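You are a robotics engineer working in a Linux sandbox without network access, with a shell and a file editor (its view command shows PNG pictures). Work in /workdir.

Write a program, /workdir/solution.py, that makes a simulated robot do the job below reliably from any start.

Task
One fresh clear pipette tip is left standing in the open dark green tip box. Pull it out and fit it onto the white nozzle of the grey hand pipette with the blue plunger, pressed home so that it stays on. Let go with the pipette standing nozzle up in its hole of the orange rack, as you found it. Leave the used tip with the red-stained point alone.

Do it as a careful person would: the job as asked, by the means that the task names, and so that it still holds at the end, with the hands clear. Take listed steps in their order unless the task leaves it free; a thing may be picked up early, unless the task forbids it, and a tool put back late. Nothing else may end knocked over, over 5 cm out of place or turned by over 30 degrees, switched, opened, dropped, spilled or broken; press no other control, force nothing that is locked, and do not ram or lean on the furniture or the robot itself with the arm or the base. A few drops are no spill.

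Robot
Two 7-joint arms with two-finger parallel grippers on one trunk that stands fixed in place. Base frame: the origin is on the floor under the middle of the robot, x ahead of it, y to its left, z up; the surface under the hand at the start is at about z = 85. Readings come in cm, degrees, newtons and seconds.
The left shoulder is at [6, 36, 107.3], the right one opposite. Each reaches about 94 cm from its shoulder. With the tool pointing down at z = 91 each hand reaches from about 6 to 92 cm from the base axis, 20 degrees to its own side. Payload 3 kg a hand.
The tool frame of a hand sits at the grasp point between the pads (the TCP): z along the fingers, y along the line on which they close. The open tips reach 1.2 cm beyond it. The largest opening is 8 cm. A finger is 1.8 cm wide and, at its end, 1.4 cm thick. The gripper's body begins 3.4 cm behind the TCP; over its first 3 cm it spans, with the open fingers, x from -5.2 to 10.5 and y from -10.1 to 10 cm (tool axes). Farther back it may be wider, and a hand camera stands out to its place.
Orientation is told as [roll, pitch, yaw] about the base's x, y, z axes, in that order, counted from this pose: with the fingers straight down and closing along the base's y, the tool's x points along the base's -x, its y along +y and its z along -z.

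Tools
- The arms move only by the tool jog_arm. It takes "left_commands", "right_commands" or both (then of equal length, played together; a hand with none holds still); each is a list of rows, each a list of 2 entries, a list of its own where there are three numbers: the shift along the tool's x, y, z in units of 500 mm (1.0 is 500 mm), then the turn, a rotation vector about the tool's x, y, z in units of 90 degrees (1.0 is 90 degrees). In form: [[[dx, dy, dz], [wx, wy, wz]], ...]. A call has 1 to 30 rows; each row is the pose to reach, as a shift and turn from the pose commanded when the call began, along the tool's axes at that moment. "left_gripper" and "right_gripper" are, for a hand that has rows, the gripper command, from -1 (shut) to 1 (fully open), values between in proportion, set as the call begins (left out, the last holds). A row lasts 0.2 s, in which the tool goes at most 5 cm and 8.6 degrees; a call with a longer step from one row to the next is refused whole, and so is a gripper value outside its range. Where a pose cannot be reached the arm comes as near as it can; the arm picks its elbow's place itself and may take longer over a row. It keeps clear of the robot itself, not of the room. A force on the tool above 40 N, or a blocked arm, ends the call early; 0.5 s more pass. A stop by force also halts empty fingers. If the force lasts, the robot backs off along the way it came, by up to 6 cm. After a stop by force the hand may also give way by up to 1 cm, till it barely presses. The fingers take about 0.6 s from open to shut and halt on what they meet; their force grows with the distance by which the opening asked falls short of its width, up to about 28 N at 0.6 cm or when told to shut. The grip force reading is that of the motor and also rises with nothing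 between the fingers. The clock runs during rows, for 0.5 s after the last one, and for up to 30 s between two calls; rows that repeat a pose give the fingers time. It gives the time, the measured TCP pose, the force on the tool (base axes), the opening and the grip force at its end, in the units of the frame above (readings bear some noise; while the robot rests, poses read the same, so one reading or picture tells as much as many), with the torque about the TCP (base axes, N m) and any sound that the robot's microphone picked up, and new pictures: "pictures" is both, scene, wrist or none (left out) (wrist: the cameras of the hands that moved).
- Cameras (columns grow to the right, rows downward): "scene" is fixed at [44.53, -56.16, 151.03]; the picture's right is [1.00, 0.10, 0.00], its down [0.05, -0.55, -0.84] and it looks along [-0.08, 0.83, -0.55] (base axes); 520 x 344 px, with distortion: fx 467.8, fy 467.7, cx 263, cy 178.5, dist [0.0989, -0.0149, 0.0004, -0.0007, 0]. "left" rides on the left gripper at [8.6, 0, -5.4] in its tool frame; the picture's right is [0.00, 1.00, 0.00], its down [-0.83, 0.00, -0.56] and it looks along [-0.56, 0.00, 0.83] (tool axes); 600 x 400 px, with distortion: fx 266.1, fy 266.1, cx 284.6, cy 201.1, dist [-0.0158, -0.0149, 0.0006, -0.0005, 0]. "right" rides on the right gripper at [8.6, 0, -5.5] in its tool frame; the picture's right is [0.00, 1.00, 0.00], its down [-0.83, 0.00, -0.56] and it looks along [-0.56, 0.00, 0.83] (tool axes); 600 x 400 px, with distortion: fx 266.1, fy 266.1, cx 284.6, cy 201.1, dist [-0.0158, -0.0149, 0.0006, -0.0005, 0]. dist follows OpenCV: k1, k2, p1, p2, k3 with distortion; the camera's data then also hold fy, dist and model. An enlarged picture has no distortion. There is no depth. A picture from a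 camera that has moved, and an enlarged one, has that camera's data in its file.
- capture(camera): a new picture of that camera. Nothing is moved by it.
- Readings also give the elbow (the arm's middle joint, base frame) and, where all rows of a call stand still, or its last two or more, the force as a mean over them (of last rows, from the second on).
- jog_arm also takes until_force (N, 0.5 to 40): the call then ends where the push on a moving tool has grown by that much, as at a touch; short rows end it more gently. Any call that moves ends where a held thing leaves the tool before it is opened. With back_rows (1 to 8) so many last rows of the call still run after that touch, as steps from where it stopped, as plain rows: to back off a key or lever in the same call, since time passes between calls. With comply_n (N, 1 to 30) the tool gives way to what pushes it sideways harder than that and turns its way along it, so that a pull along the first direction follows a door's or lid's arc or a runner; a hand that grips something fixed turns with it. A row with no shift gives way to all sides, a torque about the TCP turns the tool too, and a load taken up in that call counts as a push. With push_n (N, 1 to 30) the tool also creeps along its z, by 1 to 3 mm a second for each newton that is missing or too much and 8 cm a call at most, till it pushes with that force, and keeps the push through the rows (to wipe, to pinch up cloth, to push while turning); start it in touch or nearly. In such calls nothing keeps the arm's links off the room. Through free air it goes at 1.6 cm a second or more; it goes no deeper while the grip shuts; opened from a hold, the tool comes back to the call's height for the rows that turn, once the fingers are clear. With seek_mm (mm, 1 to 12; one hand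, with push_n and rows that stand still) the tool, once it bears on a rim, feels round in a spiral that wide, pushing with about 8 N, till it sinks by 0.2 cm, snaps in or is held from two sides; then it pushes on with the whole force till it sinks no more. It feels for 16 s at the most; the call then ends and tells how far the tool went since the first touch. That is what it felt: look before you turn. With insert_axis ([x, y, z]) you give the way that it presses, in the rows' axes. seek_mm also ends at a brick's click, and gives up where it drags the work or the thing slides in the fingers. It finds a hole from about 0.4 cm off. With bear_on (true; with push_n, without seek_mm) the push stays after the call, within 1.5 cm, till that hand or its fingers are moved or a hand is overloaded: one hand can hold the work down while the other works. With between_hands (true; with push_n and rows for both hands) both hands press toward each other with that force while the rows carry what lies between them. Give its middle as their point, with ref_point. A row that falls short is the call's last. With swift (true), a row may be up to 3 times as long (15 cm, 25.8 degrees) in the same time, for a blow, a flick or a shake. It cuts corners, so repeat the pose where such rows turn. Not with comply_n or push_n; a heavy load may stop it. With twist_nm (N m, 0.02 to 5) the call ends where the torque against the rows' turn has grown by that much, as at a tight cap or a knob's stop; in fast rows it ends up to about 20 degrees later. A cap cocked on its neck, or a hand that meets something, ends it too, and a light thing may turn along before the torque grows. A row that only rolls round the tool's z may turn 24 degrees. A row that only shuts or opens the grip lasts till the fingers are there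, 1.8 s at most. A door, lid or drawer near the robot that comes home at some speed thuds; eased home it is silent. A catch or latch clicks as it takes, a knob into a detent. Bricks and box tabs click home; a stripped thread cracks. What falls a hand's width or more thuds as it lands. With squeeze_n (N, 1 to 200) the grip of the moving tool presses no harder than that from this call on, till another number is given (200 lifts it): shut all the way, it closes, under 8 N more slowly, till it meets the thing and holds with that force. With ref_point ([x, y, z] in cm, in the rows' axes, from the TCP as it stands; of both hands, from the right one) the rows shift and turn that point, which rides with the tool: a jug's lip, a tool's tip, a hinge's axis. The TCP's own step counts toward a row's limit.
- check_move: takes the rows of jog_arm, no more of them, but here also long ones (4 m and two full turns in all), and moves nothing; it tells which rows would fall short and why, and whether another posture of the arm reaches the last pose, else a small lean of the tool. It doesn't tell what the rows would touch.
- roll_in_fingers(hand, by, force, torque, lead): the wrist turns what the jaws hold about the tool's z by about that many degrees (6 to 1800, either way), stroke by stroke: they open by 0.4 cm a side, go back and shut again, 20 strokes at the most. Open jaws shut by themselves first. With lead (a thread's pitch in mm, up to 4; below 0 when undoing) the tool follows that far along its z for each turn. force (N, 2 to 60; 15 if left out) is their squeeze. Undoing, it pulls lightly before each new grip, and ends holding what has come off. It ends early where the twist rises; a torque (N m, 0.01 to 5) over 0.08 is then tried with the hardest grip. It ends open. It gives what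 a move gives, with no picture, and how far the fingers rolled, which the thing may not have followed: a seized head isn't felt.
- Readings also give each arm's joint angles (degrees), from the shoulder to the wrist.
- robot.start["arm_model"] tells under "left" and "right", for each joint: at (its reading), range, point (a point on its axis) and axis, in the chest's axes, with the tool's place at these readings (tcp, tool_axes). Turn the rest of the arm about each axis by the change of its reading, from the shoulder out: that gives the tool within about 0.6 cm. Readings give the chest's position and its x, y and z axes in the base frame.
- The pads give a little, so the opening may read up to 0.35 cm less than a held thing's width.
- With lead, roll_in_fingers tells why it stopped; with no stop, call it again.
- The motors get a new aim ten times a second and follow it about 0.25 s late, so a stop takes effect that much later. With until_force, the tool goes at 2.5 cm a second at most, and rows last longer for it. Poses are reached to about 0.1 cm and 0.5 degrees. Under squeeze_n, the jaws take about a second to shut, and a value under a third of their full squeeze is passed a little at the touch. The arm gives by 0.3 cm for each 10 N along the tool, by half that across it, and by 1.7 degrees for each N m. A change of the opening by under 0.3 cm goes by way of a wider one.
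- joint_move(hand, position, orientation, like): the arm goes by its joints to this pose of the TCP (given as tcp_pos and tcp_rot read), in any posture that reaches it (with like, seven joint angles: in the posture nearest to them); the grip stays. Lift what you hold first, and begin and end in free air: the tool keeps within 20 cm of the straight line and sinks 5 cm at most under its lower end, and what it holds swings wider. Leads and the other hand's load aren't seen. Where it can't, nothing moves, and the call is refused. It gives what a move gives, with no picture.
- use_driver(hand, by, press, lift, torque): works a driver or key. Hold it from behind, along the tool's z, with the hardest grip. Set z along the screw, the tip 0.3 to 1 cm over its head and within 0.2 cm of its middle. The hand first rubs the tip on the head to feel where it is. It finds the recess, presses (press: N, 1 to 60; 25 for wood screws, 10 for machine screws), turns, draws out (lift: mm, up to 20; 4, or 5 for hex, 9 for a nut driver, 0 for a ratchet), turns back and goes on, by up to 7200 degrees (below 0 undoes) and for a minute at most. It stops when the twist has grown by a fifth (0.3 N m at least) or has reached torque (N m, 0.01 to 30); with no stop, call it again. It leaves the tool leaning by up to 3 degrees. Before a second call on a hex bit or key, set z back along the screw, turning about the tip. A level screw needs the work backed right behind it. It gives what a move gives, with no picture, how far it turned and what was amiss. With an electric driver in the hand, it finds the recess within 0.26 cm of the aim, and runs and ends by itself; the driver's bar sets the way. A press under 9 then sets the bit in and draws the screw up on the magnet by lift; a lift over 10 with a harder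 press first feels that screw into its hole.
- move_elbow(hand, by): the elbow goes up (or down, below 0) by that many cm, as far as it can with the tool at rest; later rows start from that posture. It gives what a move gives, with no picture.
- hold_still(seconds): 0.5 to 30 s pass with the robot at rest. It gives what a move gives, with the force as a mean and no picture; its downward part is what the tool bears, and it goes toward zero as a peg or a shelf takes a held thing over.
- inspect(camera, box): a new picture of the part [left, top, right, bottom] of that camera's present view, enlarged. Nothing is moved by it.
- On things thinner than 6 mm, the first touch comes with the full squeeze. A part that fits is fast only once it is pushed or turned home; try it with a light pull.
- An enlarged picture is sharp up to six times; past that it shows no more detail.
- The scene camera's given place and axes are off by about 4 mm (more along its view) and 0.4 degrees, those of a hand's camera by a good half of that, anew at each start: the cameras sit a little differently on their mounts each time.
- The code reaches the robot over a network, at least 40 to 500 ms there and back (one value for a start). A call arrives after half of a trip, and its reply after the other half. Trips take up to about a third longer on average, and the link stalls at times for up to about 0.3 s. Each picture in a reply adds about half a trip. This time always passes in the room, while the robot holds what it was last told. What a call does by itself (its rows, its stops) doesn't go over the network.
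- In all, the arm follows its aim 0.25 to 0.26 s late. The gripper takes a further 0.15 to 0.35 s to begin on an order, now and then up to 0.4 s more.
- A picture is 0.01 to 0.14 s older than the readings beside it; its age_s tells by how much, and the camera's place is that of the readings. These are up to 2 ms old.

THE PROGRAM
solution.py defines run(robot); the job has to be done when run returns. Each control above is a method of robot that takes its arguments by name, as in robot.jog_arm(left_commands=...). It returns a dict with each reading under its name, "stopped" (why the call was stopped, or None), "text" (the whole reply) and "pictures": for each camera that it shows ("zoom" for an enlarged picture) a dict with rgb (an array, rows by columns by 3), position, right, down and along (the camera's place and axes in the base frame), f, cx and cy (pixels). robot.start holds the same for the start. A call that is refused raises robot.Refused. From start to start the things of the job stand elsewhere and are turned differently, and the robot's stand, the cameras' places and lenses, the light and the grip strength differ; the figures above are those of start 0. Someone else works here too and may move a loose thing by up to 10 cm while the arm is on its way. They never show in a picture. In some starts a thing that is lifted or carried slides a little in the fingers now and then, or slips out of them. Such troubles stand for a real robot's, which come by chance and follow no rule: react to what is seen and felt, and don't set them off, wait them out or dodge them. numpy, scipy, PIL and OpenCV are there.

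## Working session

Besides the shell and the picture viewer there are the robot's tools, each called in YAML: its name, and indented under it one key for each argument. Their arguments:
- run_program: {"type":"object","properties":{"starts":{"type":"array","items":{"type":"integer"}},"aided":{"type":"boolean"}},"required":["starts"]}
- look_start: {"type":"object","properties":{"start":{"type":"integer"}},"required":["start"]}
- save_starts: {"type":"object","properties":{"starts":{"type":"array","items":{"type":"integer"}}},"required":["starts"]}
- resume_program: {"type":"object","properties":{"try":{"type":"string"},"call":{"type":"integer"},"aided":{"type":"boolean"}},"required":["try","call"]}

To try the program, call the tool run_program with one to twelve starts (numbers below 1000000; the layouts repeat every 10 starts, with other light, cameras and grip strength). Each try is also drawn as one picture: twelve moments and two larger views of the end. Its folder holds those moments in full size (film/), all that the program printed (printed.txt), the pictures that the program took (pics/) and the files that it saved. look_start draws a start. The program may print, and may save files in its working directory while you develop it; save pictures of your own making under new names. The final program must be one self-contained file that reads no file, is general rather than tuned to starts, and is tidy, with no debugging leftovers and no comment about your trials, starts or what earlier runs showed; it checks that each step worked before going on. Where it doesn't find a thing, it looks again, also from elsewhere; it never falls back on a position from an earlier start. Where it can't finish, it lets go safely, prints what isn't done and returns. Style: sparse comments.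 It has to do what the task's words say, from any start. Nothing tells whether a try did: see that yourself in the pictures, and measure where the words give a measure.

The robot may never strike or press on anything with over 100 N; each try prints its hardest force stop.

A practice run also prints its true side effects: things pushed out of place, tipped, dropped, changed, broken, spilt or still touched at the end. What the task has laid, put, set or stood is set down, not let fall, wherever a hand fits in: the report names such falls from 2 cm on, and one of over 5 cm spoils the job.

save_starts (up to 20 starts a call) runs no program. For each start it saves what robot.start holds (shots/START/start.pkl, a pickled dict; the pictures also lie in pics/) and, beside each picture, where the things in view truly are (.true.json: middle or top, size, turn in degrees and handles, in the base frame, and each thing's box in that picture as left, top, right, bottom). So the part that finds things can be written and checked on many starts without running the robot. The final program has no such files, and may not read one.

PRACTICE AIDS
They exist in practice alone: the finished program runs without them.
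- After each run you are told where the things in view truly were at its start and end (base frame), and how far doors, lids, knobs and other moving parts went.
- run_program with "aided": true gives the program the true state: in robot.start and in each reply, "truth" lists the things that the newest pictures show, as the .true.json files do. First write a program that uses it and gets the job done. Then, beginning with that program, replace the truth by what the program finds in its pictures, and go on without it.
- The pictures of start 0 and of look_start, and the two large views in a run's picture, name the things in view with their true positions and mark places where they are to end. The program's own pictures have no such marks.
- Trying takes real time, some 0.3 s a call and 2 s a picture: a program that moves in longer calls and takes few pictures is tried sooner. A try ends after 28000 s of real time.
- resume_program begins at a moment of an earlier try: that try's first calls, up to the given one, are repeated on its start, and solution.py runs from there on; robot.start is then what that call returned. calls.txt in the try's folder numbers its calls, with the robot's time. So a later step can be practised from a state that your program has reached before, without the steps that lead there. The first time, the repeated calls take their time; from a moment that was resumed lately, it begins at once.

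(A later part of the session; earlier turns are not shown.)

```bash
cd /workdir; ls; ls src dev runs | head -100; wc -l src/*; cat src/p1_geometry.py src/p2_arm.py
```

```text
__pycache__
dev
pics
runs
shots
solution.py
src
start0
dev:
base.py
build.sh
c.png
crop.py
dbg.py
e1.py
e2.py
e3.py
e4.py
e5.py
e6.py
e7.py
e8.py
e9.py
help.py
kin.py
load.py
m0.png
m1.png
m2.png
mk.sh
mont.py
s2.py
s3.py
s4.py
srch.py
t.png
t2.py
t_deck.py
t_map.py
t_pad0.py
t_pad1.py
t_pad2.py
t_plan.py
t_prof.py
t_st.py
tile.py
tr.py
tri.py
x1.py

runs:
002_start2
003_start0
004_start0
005_start0
006_start0
007_start0
008_start0
009_start0
009_start1
009_start12
009_start15
009_start2
009_start3
009_start4
009_start5
009_start6
009_start7
009_start8
009_start9
010_start0
010_start1
010_start2
010_start3
010_start4
010_start5
011_start3
011_start5
011_start7
011_start8
012_start1
012_start5
013_start1
014_start1
015_start1
018_start1
018_start10
018_start11
018_start12
018_start13
018_start14
018_start6
018_start7
018_start8
018_start9

src:
p1_geometry.py
p2_arm.py
p3_room.py
p4_vision.py
p5_vision2.py
p6_job.py
  110 src/p1_geometry.py
  160 src/p2_arm.py
  110 src/p3_room.py
  103 src/p4_vision.py
  110 src/p5_vision2.py
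  223 src/p6_job.py
  816 total
"""Pull the fresh tip out of the tip box and press it onto the pipette in the orange rack.

One hand takes the tip by its collar and turns it over. The other holds the pipette just
off its plunger while the tip is pressed on. Lengths are in cm, angles in degrees.
"""
import warnings
from collections import namedtuple

import cv2
import numpy as np
from scipy import ndimage
from scipy.optimize import least_squares
from scipy.spatial import cKDTree
from scipy.spatial.transform import Rotation

Pose = namedtuple("Pose", "place axes")
UP = np.array([0.0, 0.0, 1.0])
FINGERS_DOWN = np.diag([-1.0, 1.0, -1.0])
rng = np.random.default_rng(0)


class Trouble(Exception):
    """A step did not work."""


def norm(v):
    return np.linalg.norm(v, axis=-1)


def unit(v):
    return v / norm(v)[..., None]


def flat(v):
    return v * np.array([1.0, 1.0, 0.0])


def heading(azimuth):
    a = np.radians(azimuth)
    return np.stack([np.cos(a), np.sin(a), 0 * a], -1)


def shifted(pose, by):
    return Pose(pose.place + by, pose.axes)


def tool_axes(azimuth, dip, camera):
    """Fingers along the azimuth, dipping below level; camera is 1 on top and -1 underneath."""
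    ahead, d = heading(azimuth), np.radians(dip)[..., None]
    z = ahead * np.cos(d) - UP * np.sin(d)
    x = (ahead * np.sin(d) + UP * np.cos(d)) * camera
    return np.stack([x, np.cross(z, x), z], -1)


def maximise(score, guess, spread, rounds=12, count=300):
    """Cross-entropy search; score rates a whole array of trials."""
    best, scale = np.array(guess, float), np.diag(np.square(spread))
    trials = rng.multivariate_normal(best, scale, 5 * count)
    for _ in range(rounds):
        trials[0] = best
        rates = score(trials)
        elite = trials[np.argsort(-rates)[:count // 10]]
        best = elite[0]
        trials = rng.multivariate_normal(best, (elite - best).T @ (elite - best) / len(elite), count)
    return best, rates.max()


class View:
    """A picture with its camera."""

    def __init__(self, picture, correction=0.0):
        self.rgb = np.asarray(picture["rgb"], np.float32)
        self.place = np.array(picture["position"], float) + correction
        self.axes = np.array([picture[key] for key in ("right", "down", "along")], float)
        self.focal = np.array([picture["f"], picture.get("fy", picture["f"])], float)
        self.middle = np.array([picture["cx"], picture["cy"]], float)
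        self.dist = np.array(picture.get("dist", np.zeros(5)), float)
        self.matrix = np.block([[np.diag(self.focal), self.middle[:, None]], [UP]])
        self.size = np.array(self.rgb.shape[1::-1])

    def depth(self, points):
        return (points - self.place) @ self.axes[2]

    def project(self, points):
        local = (points - self.place) @ self.axes.T
        x, y = np.moveaxis(local[..., :2] / np.maximum(local[..., 2:], 0.01), -1, 0)
        k1, k2, p1, p2, k3 = self.dist
        r = np.minimum(x * x + y * y, 2.2)
        gain = 1 + r * (k1 + r * (k2 + r * k3)) + 2 * np.clip(p1 * y + p2 * x, -0.1, 0.1)
        return np.stack([x * gain + p2 * r, y * gain + p1 * r], -1) * self.focal + self.middle

    def shows(self, points, border=0):
        pixels = self.project(points)
        return ((pixels >= border) & (pixels <= self.size - 1 - border)).all(-1) & (self.depth(points) > 1)

    def rays(self, pixels):
        plain = cv2.undistortPoints(np.array(pixels, float).reshape(-1, 1, 2), self.matrix, self.dist)
        return np.c_[plain[:, 0], np.ones(len(plain))] @ self.axes

    def on_level(self, pixels, height):
        rays = self.rays(pixels)
        return self.place + rays * (height - self.place[2]) / np.minimum(rays[:, 2:], -1e-3)

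    def colours(self, points):
        pixels = self.project(points).astype(np.float32)
        found = cv2.remap(self.rgb, pixels.reshape(len(pixels), -1, 2), None, cv2.INTER_LINEAR,
                          borderMode=cv2.BORDER_REPLICATE)
        return found.reshape(points.shape)


# Modified Denavit-Hartenberg rows (a, d, alpha), ending at the TCP.
LINKS = [(0, 0, 0), (0, 0, -90), (0, 31.6, 90), (8.25, 0, 90), (-8.25, 38.4, -90), (0, 0, 90), (8.8, 20.7, 90)]
LOW = np.array([-115, -97, -160, 28, -162, -31, -207.0])
HIGH = np.array([115, 97, 160, 162, 162, 150, 117.0])
RELAXED = np.array([0, 0, 0, 100, 0, 80, -45.0])

# Spheres (link, x, y, z, radius) that cover the right arm; the left one is its mirror image.
BODY = np.array(
    [(2, 0, 0, -22, 6), (2, 0, 0, -10, 6), (2, 0, 0, -6, 5.5), (2, 8, 6, 0, 5.5), (2, 8, 2, 0, 5.5),
     (3, 0, 0, 2, 5.5), (3, 0, 0, 6, 5.5), (3, -8, 9.5, 0, 5.8), (3, -8, 6, 0, 5.5),
     (4, 0, 4.5, 0, 5), (4, 0, 8.2, 0, 5), (4, 0, 0, -22, 5.6), (4, 0, 0, -26, 5.6), (4, 0, 4.5, -18, 4.5),
     (4, 0, 7.6, -13, 3.2), (4, 0, 8.2, -9.5, 3.2), (4, 0, 8.8, -6, 3.4),
     (5, 0, 0, 0.5, 5), (5, 4.4, 0, 0.5, 5), (5, 8.8, 4, 0, 4.6), (5, 8.8, 0, 0, 4.6), (5, 8.8, -3, 0, 4.6),
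     (6, 0, 0, -13.7, 4.6), (6, 0, -6.2, -12.3, 3),
     (6, 8.9, 0, -5.8, 2.2), (6, 5, 0, -7.5, 1.5), (6, -3.8, 0, -5.5, 2)]
    + [(6, 0, y, z, r) for y in (-6, -3, 0, 3, 6) for z, r in ((-8.8, 3), (-5.6, 2.3))]
    + [(6, 0, y, z, 1.7) for y in (-8.6, 8.6) for z in (-4.9, -7.3, -9.7)])


class Arm:
    """One arm: its readings, its moves, its camera and a model of its shape."""

    def __init__(self, robot, name, readings, aims):
        self.robot, self.name, self.readings, self.aims = robot, name, readings, aims
        self.side = side = 1 if name == "right" else -1
        self.signs = np.array([side, 1, side, -1, side, -1, side])
        self.shoulder = np.add(readings["chest position"], readings["arm_model"][name]["point"][0])
        self.load = np.zeros((0, 3))
        self.trail = []
        self.correction = camera_correction(View(readings["pictures"][name]), self.pose, self.opening)

    def reading(self, key):
        return np.array(self.readings[f"{self.name}_{key}"], float)

    @property
    def pose(self):
        turn = Rotation.from_euler("xyz", self.reading("tcp_rot"), degrees=True)
        return Pose(self.reading("tcp_pos"), turn.as_matrix() @ FINGERS_DOWN)

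    @property
    def aim(self):
        return self.aims.get(self.name, self.pose)

    @property
    def posture(self):
        return self.reading("joint angles")

    @property
    def opening(self):
        return float(self.reading("gripper_width"))

    def frames(self, postures):
        """For each link its x, y and z axes and its origin, as rows."""
        angles = np.radians(postures * self.signs + [0, 0, 0, 0, 0, 180, 180])
        x, y, z, origin = (np.broadcast_to(v, (*angles.shape[:-1], 3)) for v in (*np.eye(3), self.shoulder))
        frames = []
        for (a, d, alpha), angle in zip(LINKS, np.moveaxis(angles, -1, 0)[..., None]):
            if alpha:
                y, z = np.sign(alpha) * z, -np.sign(alpha) * y
            origin = origin + a * x + d * z
            x, y = np.cos(angle) * x + np.sin(angle) * y, np.cos(angle) * y - np.sin(angle) * x
            frames.append(np.stack([x, y, z, origin], -2))
        return np.stack(frames, -3)

    def solve(self, pose, postures, rounds):
        """The postures for a pose that lie nearest to the given ones, and by how much they miss it."""
        for _ in range(rounds):
            frames = self.frames(postures)
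            tool, axes = frames[..., 6, :, :], frames[..., 2, :] * self.signs[:, None]
            turn = np.cross(tool[..., :3, :], np.swapaxes(pose.axes, -1, -2)).sum(-2) / 2
            error = np.concatenate([pose.place - tool[..., 3, :], 30 * turn], -1)
            rates = np.concatenate([np.cross(axes, tool[..., 3:, :] - frames[..., 3, :]), 30 * axes], -1)
            step = (rates @ np.linalg.solve(np.swapaxes(rates, -1, -2) @ rates + np.eye(6), error[..., None]))[..., 0]
            postures = np.clip(postures + np.degrees(step) / np.maximum(1, 2 * norm(step))[..., None], LOW, HIGH)
        askew = abs(tool[..., :3, :] - np.swapaxes(pose.axes, -1, -2)).max((-1, -2))
        return postures, norm(error) + askew

    def spheres(self, postures, fingers=True):
        body = BODY.copy()
        body[np.arange(len(body)), 2 + body[:, 0].astype(int) % 2] *= self.side
        if fingers:
            half = self.opening / 2
            body = np.vstack([body, *[[(6, 0, s * (half + 0.7), 0.3, 1.2), (6, 0, s * (half + 1.6), -2, 1.4)]
                                      for s in (1, -1)], *[(6, *point, 0.8) for point in self.load]])
        frames = self.frames(postures)
        centres = [np.insert(body[body[:, 0] == link, 1:4], 3, 1, axis=1) @ frames[..., link, :, :]
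                   for link in range(7)]
        return np.concatenate(centres, -2), body[:, 4]

    def call(self, control, **arguments):
        try:
            reply = getattr(self.robot, control)(**arguments)
        except self.robot.Refused as refusal:
            raise Trouble(f"a call for the {self.name} arm was refused: {refusal}") from None
        self.readings.update(reply)
        return reply

    def command(self, control, aim, **arguments):
        reply = self.call(control, **arguments)
        self.aims[self.name] = aim
        if reply["stopped"]:
            self.aims.clear()  # a stop leaves both arms commanded to where they are
            raise Trouble(f"the {self.name} arm was stopped: {reply['stopped']}")
        return reply

    def move(self, goal, step=2.5, opening=None, rest=1, **options):
        place, axes = self.aim
        by, turn = (goal.place - place) @ axes, Rotation.from_matrix(axes.T @ goal.axes).as_rotvec(degrees=True)
        count = int(np.clip(np.ceil(max(norm(by) / step, norm(turn) / 6)), 1, 30 - rest))
        parts = np.minimum(np.arange(1, count + rest + 1) / count, 1)
        options[f"{self.name}_commands"] = [[(k * by / 50).tolist(), (k * turn / 90).tolist()] for k in parts]
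        if opening is not None:
            options[f"{self.name}_gripper"] = opening / 4 - 1
        return self.command("jog_arm", goal, **options)

    def shift(self, by, **options):
        return self.move(shifted(self.aim, by), **options)

    def creep(self, place, parts, **options):
        """Go slowly, in parts that each make up for what the readings fall short."""
        for left in range(parts, 0, -1):
            self.shift((place - self.pose.place) / left, step=0.25, **options)

    def grip(self, opening):
        self.move(self.aim, opening=opening, rest=3)

    def swing(self, goal):
        """Go straight in joint angles; joint_move does so only in short pieces that sink little."""
        for count in range(int(abs(goal - self.posture).max() / 40) + 2, 40):
            postures = np.linspace(self.posture, goal, count)
            tools, lowest = self.frames(postures)[:, 6], self.spheres(postures, False)[0][..., 2].min(1)
            if (lowest[1:] > np.minimum(lowest[:-1], tools[1:, 3, 2]) - 3.5).all():
                break
        for posture, tool in zip(postures[1:], tools[1:]):
            with warnings.catch_warnings():
                warnings.simplefilter("ignore")
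                angles = Rotation.from_matrix(tool[:3].T @ FINGERS_DOWN).as_euler("xyz", degrees=True)
            self.command("joint_move", Pose(tool[3], tool[:3].T), hand=self.name, position=tool[3].tolist(),
                         orientation=angles.tolist(), like=posture.tolist())
            if norm(self.frames(self.posture)[:, 3] - self.frames(posture)[:, 3]).max() > 5:
                raise Trouble(f"the {self.name} arm left its planned way")

    def retreat(self):
        """Go back through the poses left on the trail."""
        while self.trail:
            self.move(self.trail[-1], step=1.2)
            self.trail.pop()

    def look(self):
        picture = self.call("capture", camera=self.name)["pictures"][self.name]
        return View(picture, self.pose.axes @ self.correction)

    def zoom(self, view, point, height):
        """An enlarged part of the present view that is this many cm high at the point."""
        size = np.array([1.5, 1]) * np.clip(height * view.focal[0] / view.depth(point), 66, view.size[1])
        corner = np.clip(view.project(point) - size / 2, 0, view.size - size)
        reply = self.call("inspect", camera=self.name, box=[int(v) for v in (*corner, *(corner + size))])
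        return View(reply["pictures"]["zoom"], self.pose.axes @ self.correction)
```

```bash
cd /workdir; cat src/p3_room.py src/p4_vision.py
```

```text
AZIMUTHS = np.arange(-180, 180, 4.0)
BLOCKED = 1000.0


class Room:
    """Distances to whatever stands on the bench, and moves planned to keep them."""

    CELL = 0.6

    def __init__(self, points, bench):
        self.corner = np.array([0, -105, bench])
        shape = (np.array([135, 210, 40]) / self.CELL).astype(int)
        cells = np.rint((points - self.corner) / self.CELL).astype(int)
        cells = cells[((cells >= 0) & (cells < shape))[:, :2].all(1)]
        tops = np.zeros(shape[:2], int)
        np.maximum.at(tops, (cells[:, 0], cells[:, 1]), cells[:, 2])
        tops[tops * self.CELL > 25] = shape[2]  # tall things may go on beyond the pictures
        self.distance = ndimage.distance_transform_edt(np.arange(shape[2]) > tops[..., None]) * self.CELL

    def gaps(self, arm, postures, fingers=True, other=None):
        centres, radii = arm.spheres(postures, fingers)
        cells = np.moveaxis((centres - self.corner) / self.CELL, -1, 0)
        gaps = ndimage.map_coordinates(self.distance, cells, order=1, mode="nearest")
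        if other:
            places, sizes = other.spheres(other.posture)
            apart, nearest = cKDTree(places).query(centres, distance_upper_bound=20)
            gaps = np.minimum(gaps, apart - np.append(sizes, 0)[nearest])
        return gaps - radii

    def rate(self, arm, way, other=None, margin=0.3):
        """For each azimuth, the cost of a way out from a working pose, and the best postures along it."""
        poses = way(AZIMUTHS[:, None])
        seeds = RELAXED + rng.uniform(-1, 1, (len(AZIMUTHS), 48, 7)) * [70, 70, 110, 50, 150, 70, 150]
        for spread in (20, 12, 8, 4, 0):
            postures = [arm.solve(poses[0], seeds, 30 if spread == 20 else 8)[0]]
            costs = np.square((postures[0] - RELAXED) / 170).sum(-1)
            for pose in poses:
                posture, miss = arm.solve(pose, postures[-1], 6)
                postures.append(posture)
                gaps = self.gaps(arm, posture, False, other) - margin
                slack = np.minimum(posture - LOW, HIGH - posture)
                costs += 2 * np.exp(-gaps / 1.2).sum(-1) + 2 * np.exp(-slack / 6).sum(-1) + 10 * miss
                costs += BLOCKED * ((miss > 0.2) | (gaps.min(-1) < 0))
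            best = np.take_along_axis(np.stack(postures[1:], 2), costs.argsort(1)[:, :8, None, None], 1)
            seeds = np.concatenate([np.roll(best[:, :, 0], k, 0) for k in (0, 0, 0, 1, -1)], 1)
            seeds[:, 8:] += rng.normal(0, spread, seeds[:, 8:].shape)
        return costs.min(1), best[:, 0]

    def travel(self, arm, goal, other):
        """Take the arm to a posture, by way of two others that keep it clear."""
        straight = np.linspace(arm.posture, goal, 4)
        count = int(norm(goal - arm.posture) / 8) + 12
        blend = np.maximum(0, 1 - abs(np.linspace(0, 3, count)[:, None] - np.arange(4)))

        def corners(detours):
            both, apart = detours[..., :7], detours[..., 7:]
            return straight + np.stack([0 * both, both + apart, both - apart, 0 * both], -2)

        def ease(detours):
            postures = blend @ corners(detours)
            gaps = self.gaps(arm, postures, other=other).min(-1)
            slack = np.minimum(postures - LOW, HIGH - postures).min(-1)
            risk = 1 + 30 * np.exp(-gaps / 1.5) + 3 * np.exp(-slack / 3)
            return -(risk * norm(np.gradient(postures, axis=1))).sum(1)

        needed = min(1.5, self.gaps(arm, straight[[0, 3]], other=other).min() - 0.3)
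        for spread in (20, 45):
            route = corners(maximise(ease, np.zeros(14), [spread] * 7 + [spread / 3] * 7, 6, 150)[0])
            if self.gaps(arm, np.linspace(route[:-1], route[1:], 50), other=other).min() > needed:
                for posture in route[1:]:
                    arm.swing(posture)
                return
        raise Trouble(f"the {arm.name} arm has no free way")


def stereo(views):
    """Points of the scene with their colours, from the last view and others shifted sideways from it."""
    main, size = views[-1], tuple(views[-1].size)
    details = []
    for view in views:
        light = cv2.GaussianBlur(np.sqrt(view.rgb + 4), (0, 0), 0.7)
        details.append(cv2.undistort(np.tanh(2 * (light - cv2.GaussianBlur(light, (0, 0), 1.6))),
                                     view.matrix, view.dist))
    nearness = np.linspace(0, 1 / 14, 170)
    unproject = np.linalg.inv(main.matrix)
    costs = np.empty((len(nearness), size[1], size[0]), np.float32)
    for cost, near in zip(costs, nearness):
        errors = []
        for view, detail in zip(views[:-1], details):
            plane = view.axes @ (main.axes.T + near * np.outer(main.place - view.place, UP))
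            moved = cv2.warpPerspective(detail, view.matrix @ plane @ unproject, size,
                                        flags=cv2.INTER_LINEAR | cv2.WARP_INVERSE_MAP)
            errors.append(cv2.blur(cv2.transform(cv2.absdiff(moved, details[-1]), np.ones((1, 3))), (5, 5)))
        cost[:] = sum(errors) / len(errors)
    level = costs.argmin(0).clip(1, len(nearness) - 2)
    before, best, after = (np.take_along_axis(costs, level[None] + k, 0)[0] for k in (-1, 0, 1))
    for k in range(-4, 5):
        np.put_along_axis(costs, (level[None] + k).clip(0, len(nearness) - 1), 9, 0)
    edge = abs(details[-1]).sum(2)
    sure = (best < 0.72 * costs.min(0)) & (best < 0.62 * cv2.blur(edge, (5, 5))) & (edge > 0.25) & (level > 16)
    level = level + 0.5 * (before - after) / np.maximum(before + after - 2 * best, 1e-6)
    sure &= ndimage.morphological_gradient(level, 3) < 0.025 * level
    rows, columns = np.nonzero(sure)
    rays = np.c_[columns, rows, np.ones(len(rows))] @ unproject.T @ main.axes
    cloud = np.c_[main.place + rays / (level[sure, None] * nearness[1]),
                  cv2.undistort(main.rgb, main.matrix, main.dist)[sure]]
    matches = np.c_[columns, rows, 4 * level[sure]]
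    return cloud[cKDTree(matches).query_ball_point(matches, 8, return_length=True) > 20]


PITCH = 0.95
HOLES = PITCH * np.array([[i - 5.5, j - 3.5, 0] for i in range(12) for j in range(8)])
BOX = np.array([12.8, 9.2, 9.0])
COLLAR_HEIGHT, COLLAR_RADIUS, TIP_LENGTH = 1.6, 0.48, 8.8


def camera_correction(view, pose, opening):
    """Error of a hand camera's place, in tool axes, from where the dark pads meet the fingers."""
    side = opening / 2 + 1.0
    seam = np.vstack([np.linspace([0.76, side, -0.2], [0.76, side, 0.7], 8),
                      np.linspace([0.56, side, -0.34], [-0.6, side, -0.34], 8)])
    seam = np.vstack([seam, seam * [1, -1, 1]])
    outward = np.sign(seam * [0, 1, 0])

    def contrast(errors, widths):
        return sum(sign * view.colours(pose.place + (seam + sign * width * outward - errors[:, None]) @ pose.axes.T)
                   for width in widths for sign in (1, -1)).mean((1, 2))

    rough, _ = maximise(lambda errors: contrast(errors, (0.04, 0.1, 0.25)), np.zeros(3), [0.3] * 3)
    error, rate = maximise(lambda errors: contrast(errors, (0.04,)), rough, [0.03] * 3)
    return error if rate > 15 else np.zeros(3)


def deck_pose(place, turn):
    return Pose(np.array(place), Rotation.from_euler("z", turn).as_matrix())


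def fit_deck(view, guess):
    """Pose of the tip box's deck from its 12 by 8 holes, or None."""
    grey = cv2.GaussianBlur(view.rgb.mean(2), (0, 0), 0.8)
    hole = 0.7 * view.focal[0] / view.depth(guess)
    window = np.ones((int(0.8 * hole) * 2 + 1,) * 2, np.uint8)
    dark = grey < 0.72 * cv2.morphologyEx(grey, cv2.MORPH_CLOSE, window)
    _, _, stats, centres = cv2.connectedComponentsWithStats(dark.astype(np.uint8), connectivity=4)
    area = stats[:, 4] / hole ** 2
    centres = centres[(area > 0.08) & (area < 1.5) & (stats[:, 4] > 0.45 * stats[:, 2] * stats[:, 3])]
    if len(centres) < 60:
        return None
    spots = view.on_level(centres, guess[2])
    gaps, neighbours = cKDTree(spots).query(spots, [2, 3])
    pitch = np.median(gaps)
    regular = (abs(gaps / pitch - 1) < 0.15).all(1)
    steps = (spots[neighbours] - spots[:, None])[regular] @ [1, 1j, 0]
    centres, spots = centres[regular], spots[regular]
    if len(spots) < 60:
        return None

    def periodic(trials):
        cells = (spots @ [1, 1j, 0]) * np.exp(-1j * trials[:, :1]) / trials[:, 1:]
        return sum(abs(np.exp(2j * np.pi * part).mean(1)) for part in (cells.real, cells.imag))

    (turn, pitch), _ = maximise(periodic, [np.angle((steps ** 4).sum()) / 4, pitch], [0.03, 0.03], 4, 100)
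    tree, options = cKDTree(spots), []
    anchor = spots[tree.query(np.median(spots, 0))[1]]
    for angle in (turn, turn + np.pi / 2):
        grid = HOLES @ deck_pose(anchor, angle).axes.T * pitch / PITCH
        for middle in anchor - grid:
            miss, match = tree.query(middle + grid)
            options.append((miss < 0.3 * pitch, match, middle, angle))
    options.sort(key=lambda option: -option[0].sum())
    seen, match, middle, angle = options[0]
    if seen.sum() < max(60, options[1][0].sum() + 2):
        return None

    def misses(fit):
        deck = deck_pose(fit[:3], fit[3])
        return (view.project(deck.place + HOLES[seen] @ deck.axes.T) - centres[match[seen]]).ravel()

    fit = least_squares(misses, [*middle, angle], loss="soft_l1", f_scale=0.3).x
    return deck_pose(fit[:3], fit[3]) if abs(fit[2] - guess[2]) < 2.5 else None


def find_mouth(view, deck):
    """Top of the standing tip, whose milky collar lightens the holes that it covers; or None."""
    holes = deck.place + HOLES @ deck.axes.T
    probes = holes[:, None] + 0.2 * np.vstack([heading(np.arange(0, 360, 45.0)), np.zeros(3)])
    blue = view.colours(probes)[..., 2]
    empty = np.median(blue, 0)
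    plate = np.median(view.colours(holes + PITCH / 2 * deck.axes[:, :2].sum(1))[:, 2])
    light = np.clip((blue - empty) / (plate - empty.mean()), 0, 0.7).ravel()
    probes = probes.reshape(-1, 3)
    sight = view.place - probes
    sight = flat(sight) * COLLAR_HEIGHT / sight[:, 2:]
    apart = holes[:, None] - probes
    along = np.clip((apart * sight).sum(2) / (sight ** 2).sum(1), 0, 1)
    covered = norm(apart - along[..., None] * sight) < COLLAR_RADIUS
    rates = covered @ (light - 0.3)
    return holes[rates.argmax()] + COLLAR_HEIGHT * UP if rates.max() > 2 else None


def lid_sides(view, deck):
    """The long sides where the clear lid may stand; it is hinged opposite the label."""
    across = deck.axes[:, 1]
    facing = unit(view.place - deck.place) @ across
    if abs(facing) < 0.25:
        return (1, -1)
    side = np.sign(facing)
    wall = deck.place + side * across * BOX[1] / 2 - np.linspace(3.5, 6, 8)[:, None, None] * UP
    middle, rim = (np.median(view.colours(wall + np.outer(row, deck.axes[:, 0])))
                   for row in ([-2, -1, 0, 1, 2], [-5, -4.5, 4.5, 5]))
    return (-side,) if middle > 1.8 * rim else (side,)
```

```bash
cd /workdir; cat src/p5_vision2.py
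```

```text
# Outlines as (distance from the free end, radius).
PIPETTE = np.array([(0, 0.285), (0.6, 0.335), (0.65, 0.36), (4.8, 0.49), (8.6, 0.83), (8.8, 1.0), (15, 1.05)])
TIP = np.array([(0, 0.43), (1.6, 0.45), (1.65, 0.36), (4, 0.335), (TIP_LENGTH, 0.04)])
PIPETTE_HEIGHT = 20.9


def bench_height(cloud):
    counts, edges = np.histogram(cloud[:, 2], np.arange(80, 90, 0.2))
    return edges[ndimage.gaussian_filter1d(counts, 1.5).argmax()] + 0.1


def clusters(points, radius, least):
    """Middles of the groups of points, as seen from above; the largest comes first."""
    while len(points) >= least:
        tree = cKDTree(flat(points))
        densest = points[tree.query_ball_point(flat(points), radius, return_length=True).argmax()]
        apart = norm(flat(points - densest))
        if (apart < radius).sum() < least:
            return
        yield np.median(points[apart < radius], 0)
        points = points[apart > 1.5 * radius]


def box_guesses(cloud, bench):
    height, (red, green, blue) = cloud[:, 2] - bench, cloud[:, 3:].T
    walls = (height > 1) & (height < BOX[2]) & (green > 1.2 * red) & (green > 0.9 * blue) & (green < 110)
    return [flat(middle) + (bench + BOX[2]) * UP for middle in clusters(cloud[walls, :3], 9, 10)][:3]


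def pipette_guess(cloud, bench):
    """Top of what stands tall out of the orange rack, or None."""
    height, (red, green, blue) = cloud[:, 2] - bench, cloud[:, 3:].T
    rack = cloud[(abs(height - 5.5) < 1) & (blue < 0.4 * red) & (green > 0.55 * red) & (green < 0.9 * red)]
    tall = cloud[(height > 11) & (height < PIPETTE_HEIGHT + 1), :3]
    tall = tall[cKDTree(rack[:, :2]).query_ball_point(tall[:, :2], 4, return_length=True) > 15]
    return next((flat(middle) + (bench + PIPETTE_HEIGHT) * UP for middle in clusters(tall, 1.5, 12)), None)


def box_shape(deck, sides):
    """Points on top of the box and of its open lid."""
    along, across = np.mgrid[-BOX[0] / 2:BOX[0] / 2:40j, -BOX[1] / 2:12.4:60j].reshape(2, -1)
    height = np.clip(2.75 * (across - 5), 0, 8)
    return np.vstack([deck.place + np.c_[along, side * across, height] @ deck.axes.T for side in sides])


def contrast(view, points, outward, width):
    step = view.colours(points + width * outward) - view.colours(points - width * outward)
    return np.log1p(norm(step) / 10)


def flank_contrast(view, ends, axes, outline, stretch, width):
    """How well both flanks of a round body show, for trial ends and axes."""
    along = np.linspace(*stretch, 24)[:, None]
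    centres = ends[:, None] + along * axes[..., None, :]
    side = unit(np.cross(axes, ends - view.place))[:, None]
    left, right = (contrast(view, centres + sign * np.interp(along, *outline.T) * side, side, width)
                   for sign in (1, -1))
    return np.sqrt(left.mean(1) * right.mean(1))


def end_contrast(view, ends, axes, radius, width):
    """How well the arc that closes the outline of a round body shows."""
    sight = ends - view.place
    side = unit(np.cross(axes, sight))
    bulge = np.cross(side, axes) * np.sign((axes * sight).sum(1, keepdims=True))
    outward = heading(np.linspace(35, 145, 16))[:, :2] @ np.stack([side, bulge], 1)
    return contrast(view, ends[:, None] + radius * outward, axes[..., None, :], width).mean(1)


def fit_pipette(views, guess):
    """Top of the upright pipette, near the guess, and how well it shows."""
    def rate(ends, widths):
        return np.mean([0.75 * flank_contrast(view, ends, -UP, PIPETTE, (2, 14.5), width)
                        + 0.25 * end_contrast(view, ends - 8.7 * UP, -UP, 0.93, width)
                        for view in views for width in widths], 0)

    rough, _ = maximise(lambda ends: rate(ends, (0.1, 0.25)), guess, [0.6, 0.6, 0.2])
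    return maximise(lambda ends: rate(ends, (0.06,)), rough, [0.1] * 3)


def fit_nozzle(view, guess, spread):
    """Middle of the nozzle's end face, and how well it shows."""
    def rate(ends, widths):
        return np.mean([flank_contrast(view, ends, -UP, PIPETTE, (0.05, 1.3), width)
                        + end_contrast(view, ends, -UP, PIPETTE[0, 1], width) for width in widths], 0) / 2

    rough, _ = maximise(lambda ends: rate(ends, (0.04, 0.12)), guess, [spread] * 3, count=500)
    return maximise(lambda ends: rate(ends, (0.01, 0.02)), rough, [0.06] * 3)


def fit_tip(close, wide, mouth, axis, across, spread):
    """Mouth and axis of a tip that lies between pads closing along across, and how well it shows."""
    forward = np.cross(across, axis)
    spreads = np.array([spread, spread, 0.03, spread / 4, 0.01])

    def line(trials):
        return mouth + trials[..., :3] @ [axis, forward, across], unit(axis + trials[..., 3:] @ [forward, across])

    def rate(trials, widths):
        ends, axes = line(trials)
        return np.mean([end_contrast(close, ends, axes, TIP[0, 1], width)
                        + flank_contrast(close, ends, axes, TIP, (0, 1.3), width)
                        + 2 * flank_contrast(wide, ends, axes, TIP, (2, TIP_LENGTH), 2 * width)
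                        for width in widths], 0) / 4 - 0.005 * np.square(trials / spreads).sum(1)

    rough, _ = maximise(lambda trials: rate(trials, (0.025, 0.07)), np.zeros(5), spreads, count=500)
    best, quality = maximise(lambda trials: rate(trials, (0.015,)), rough, spreads / 3, count=500)
    return (*line(best), quality)
```

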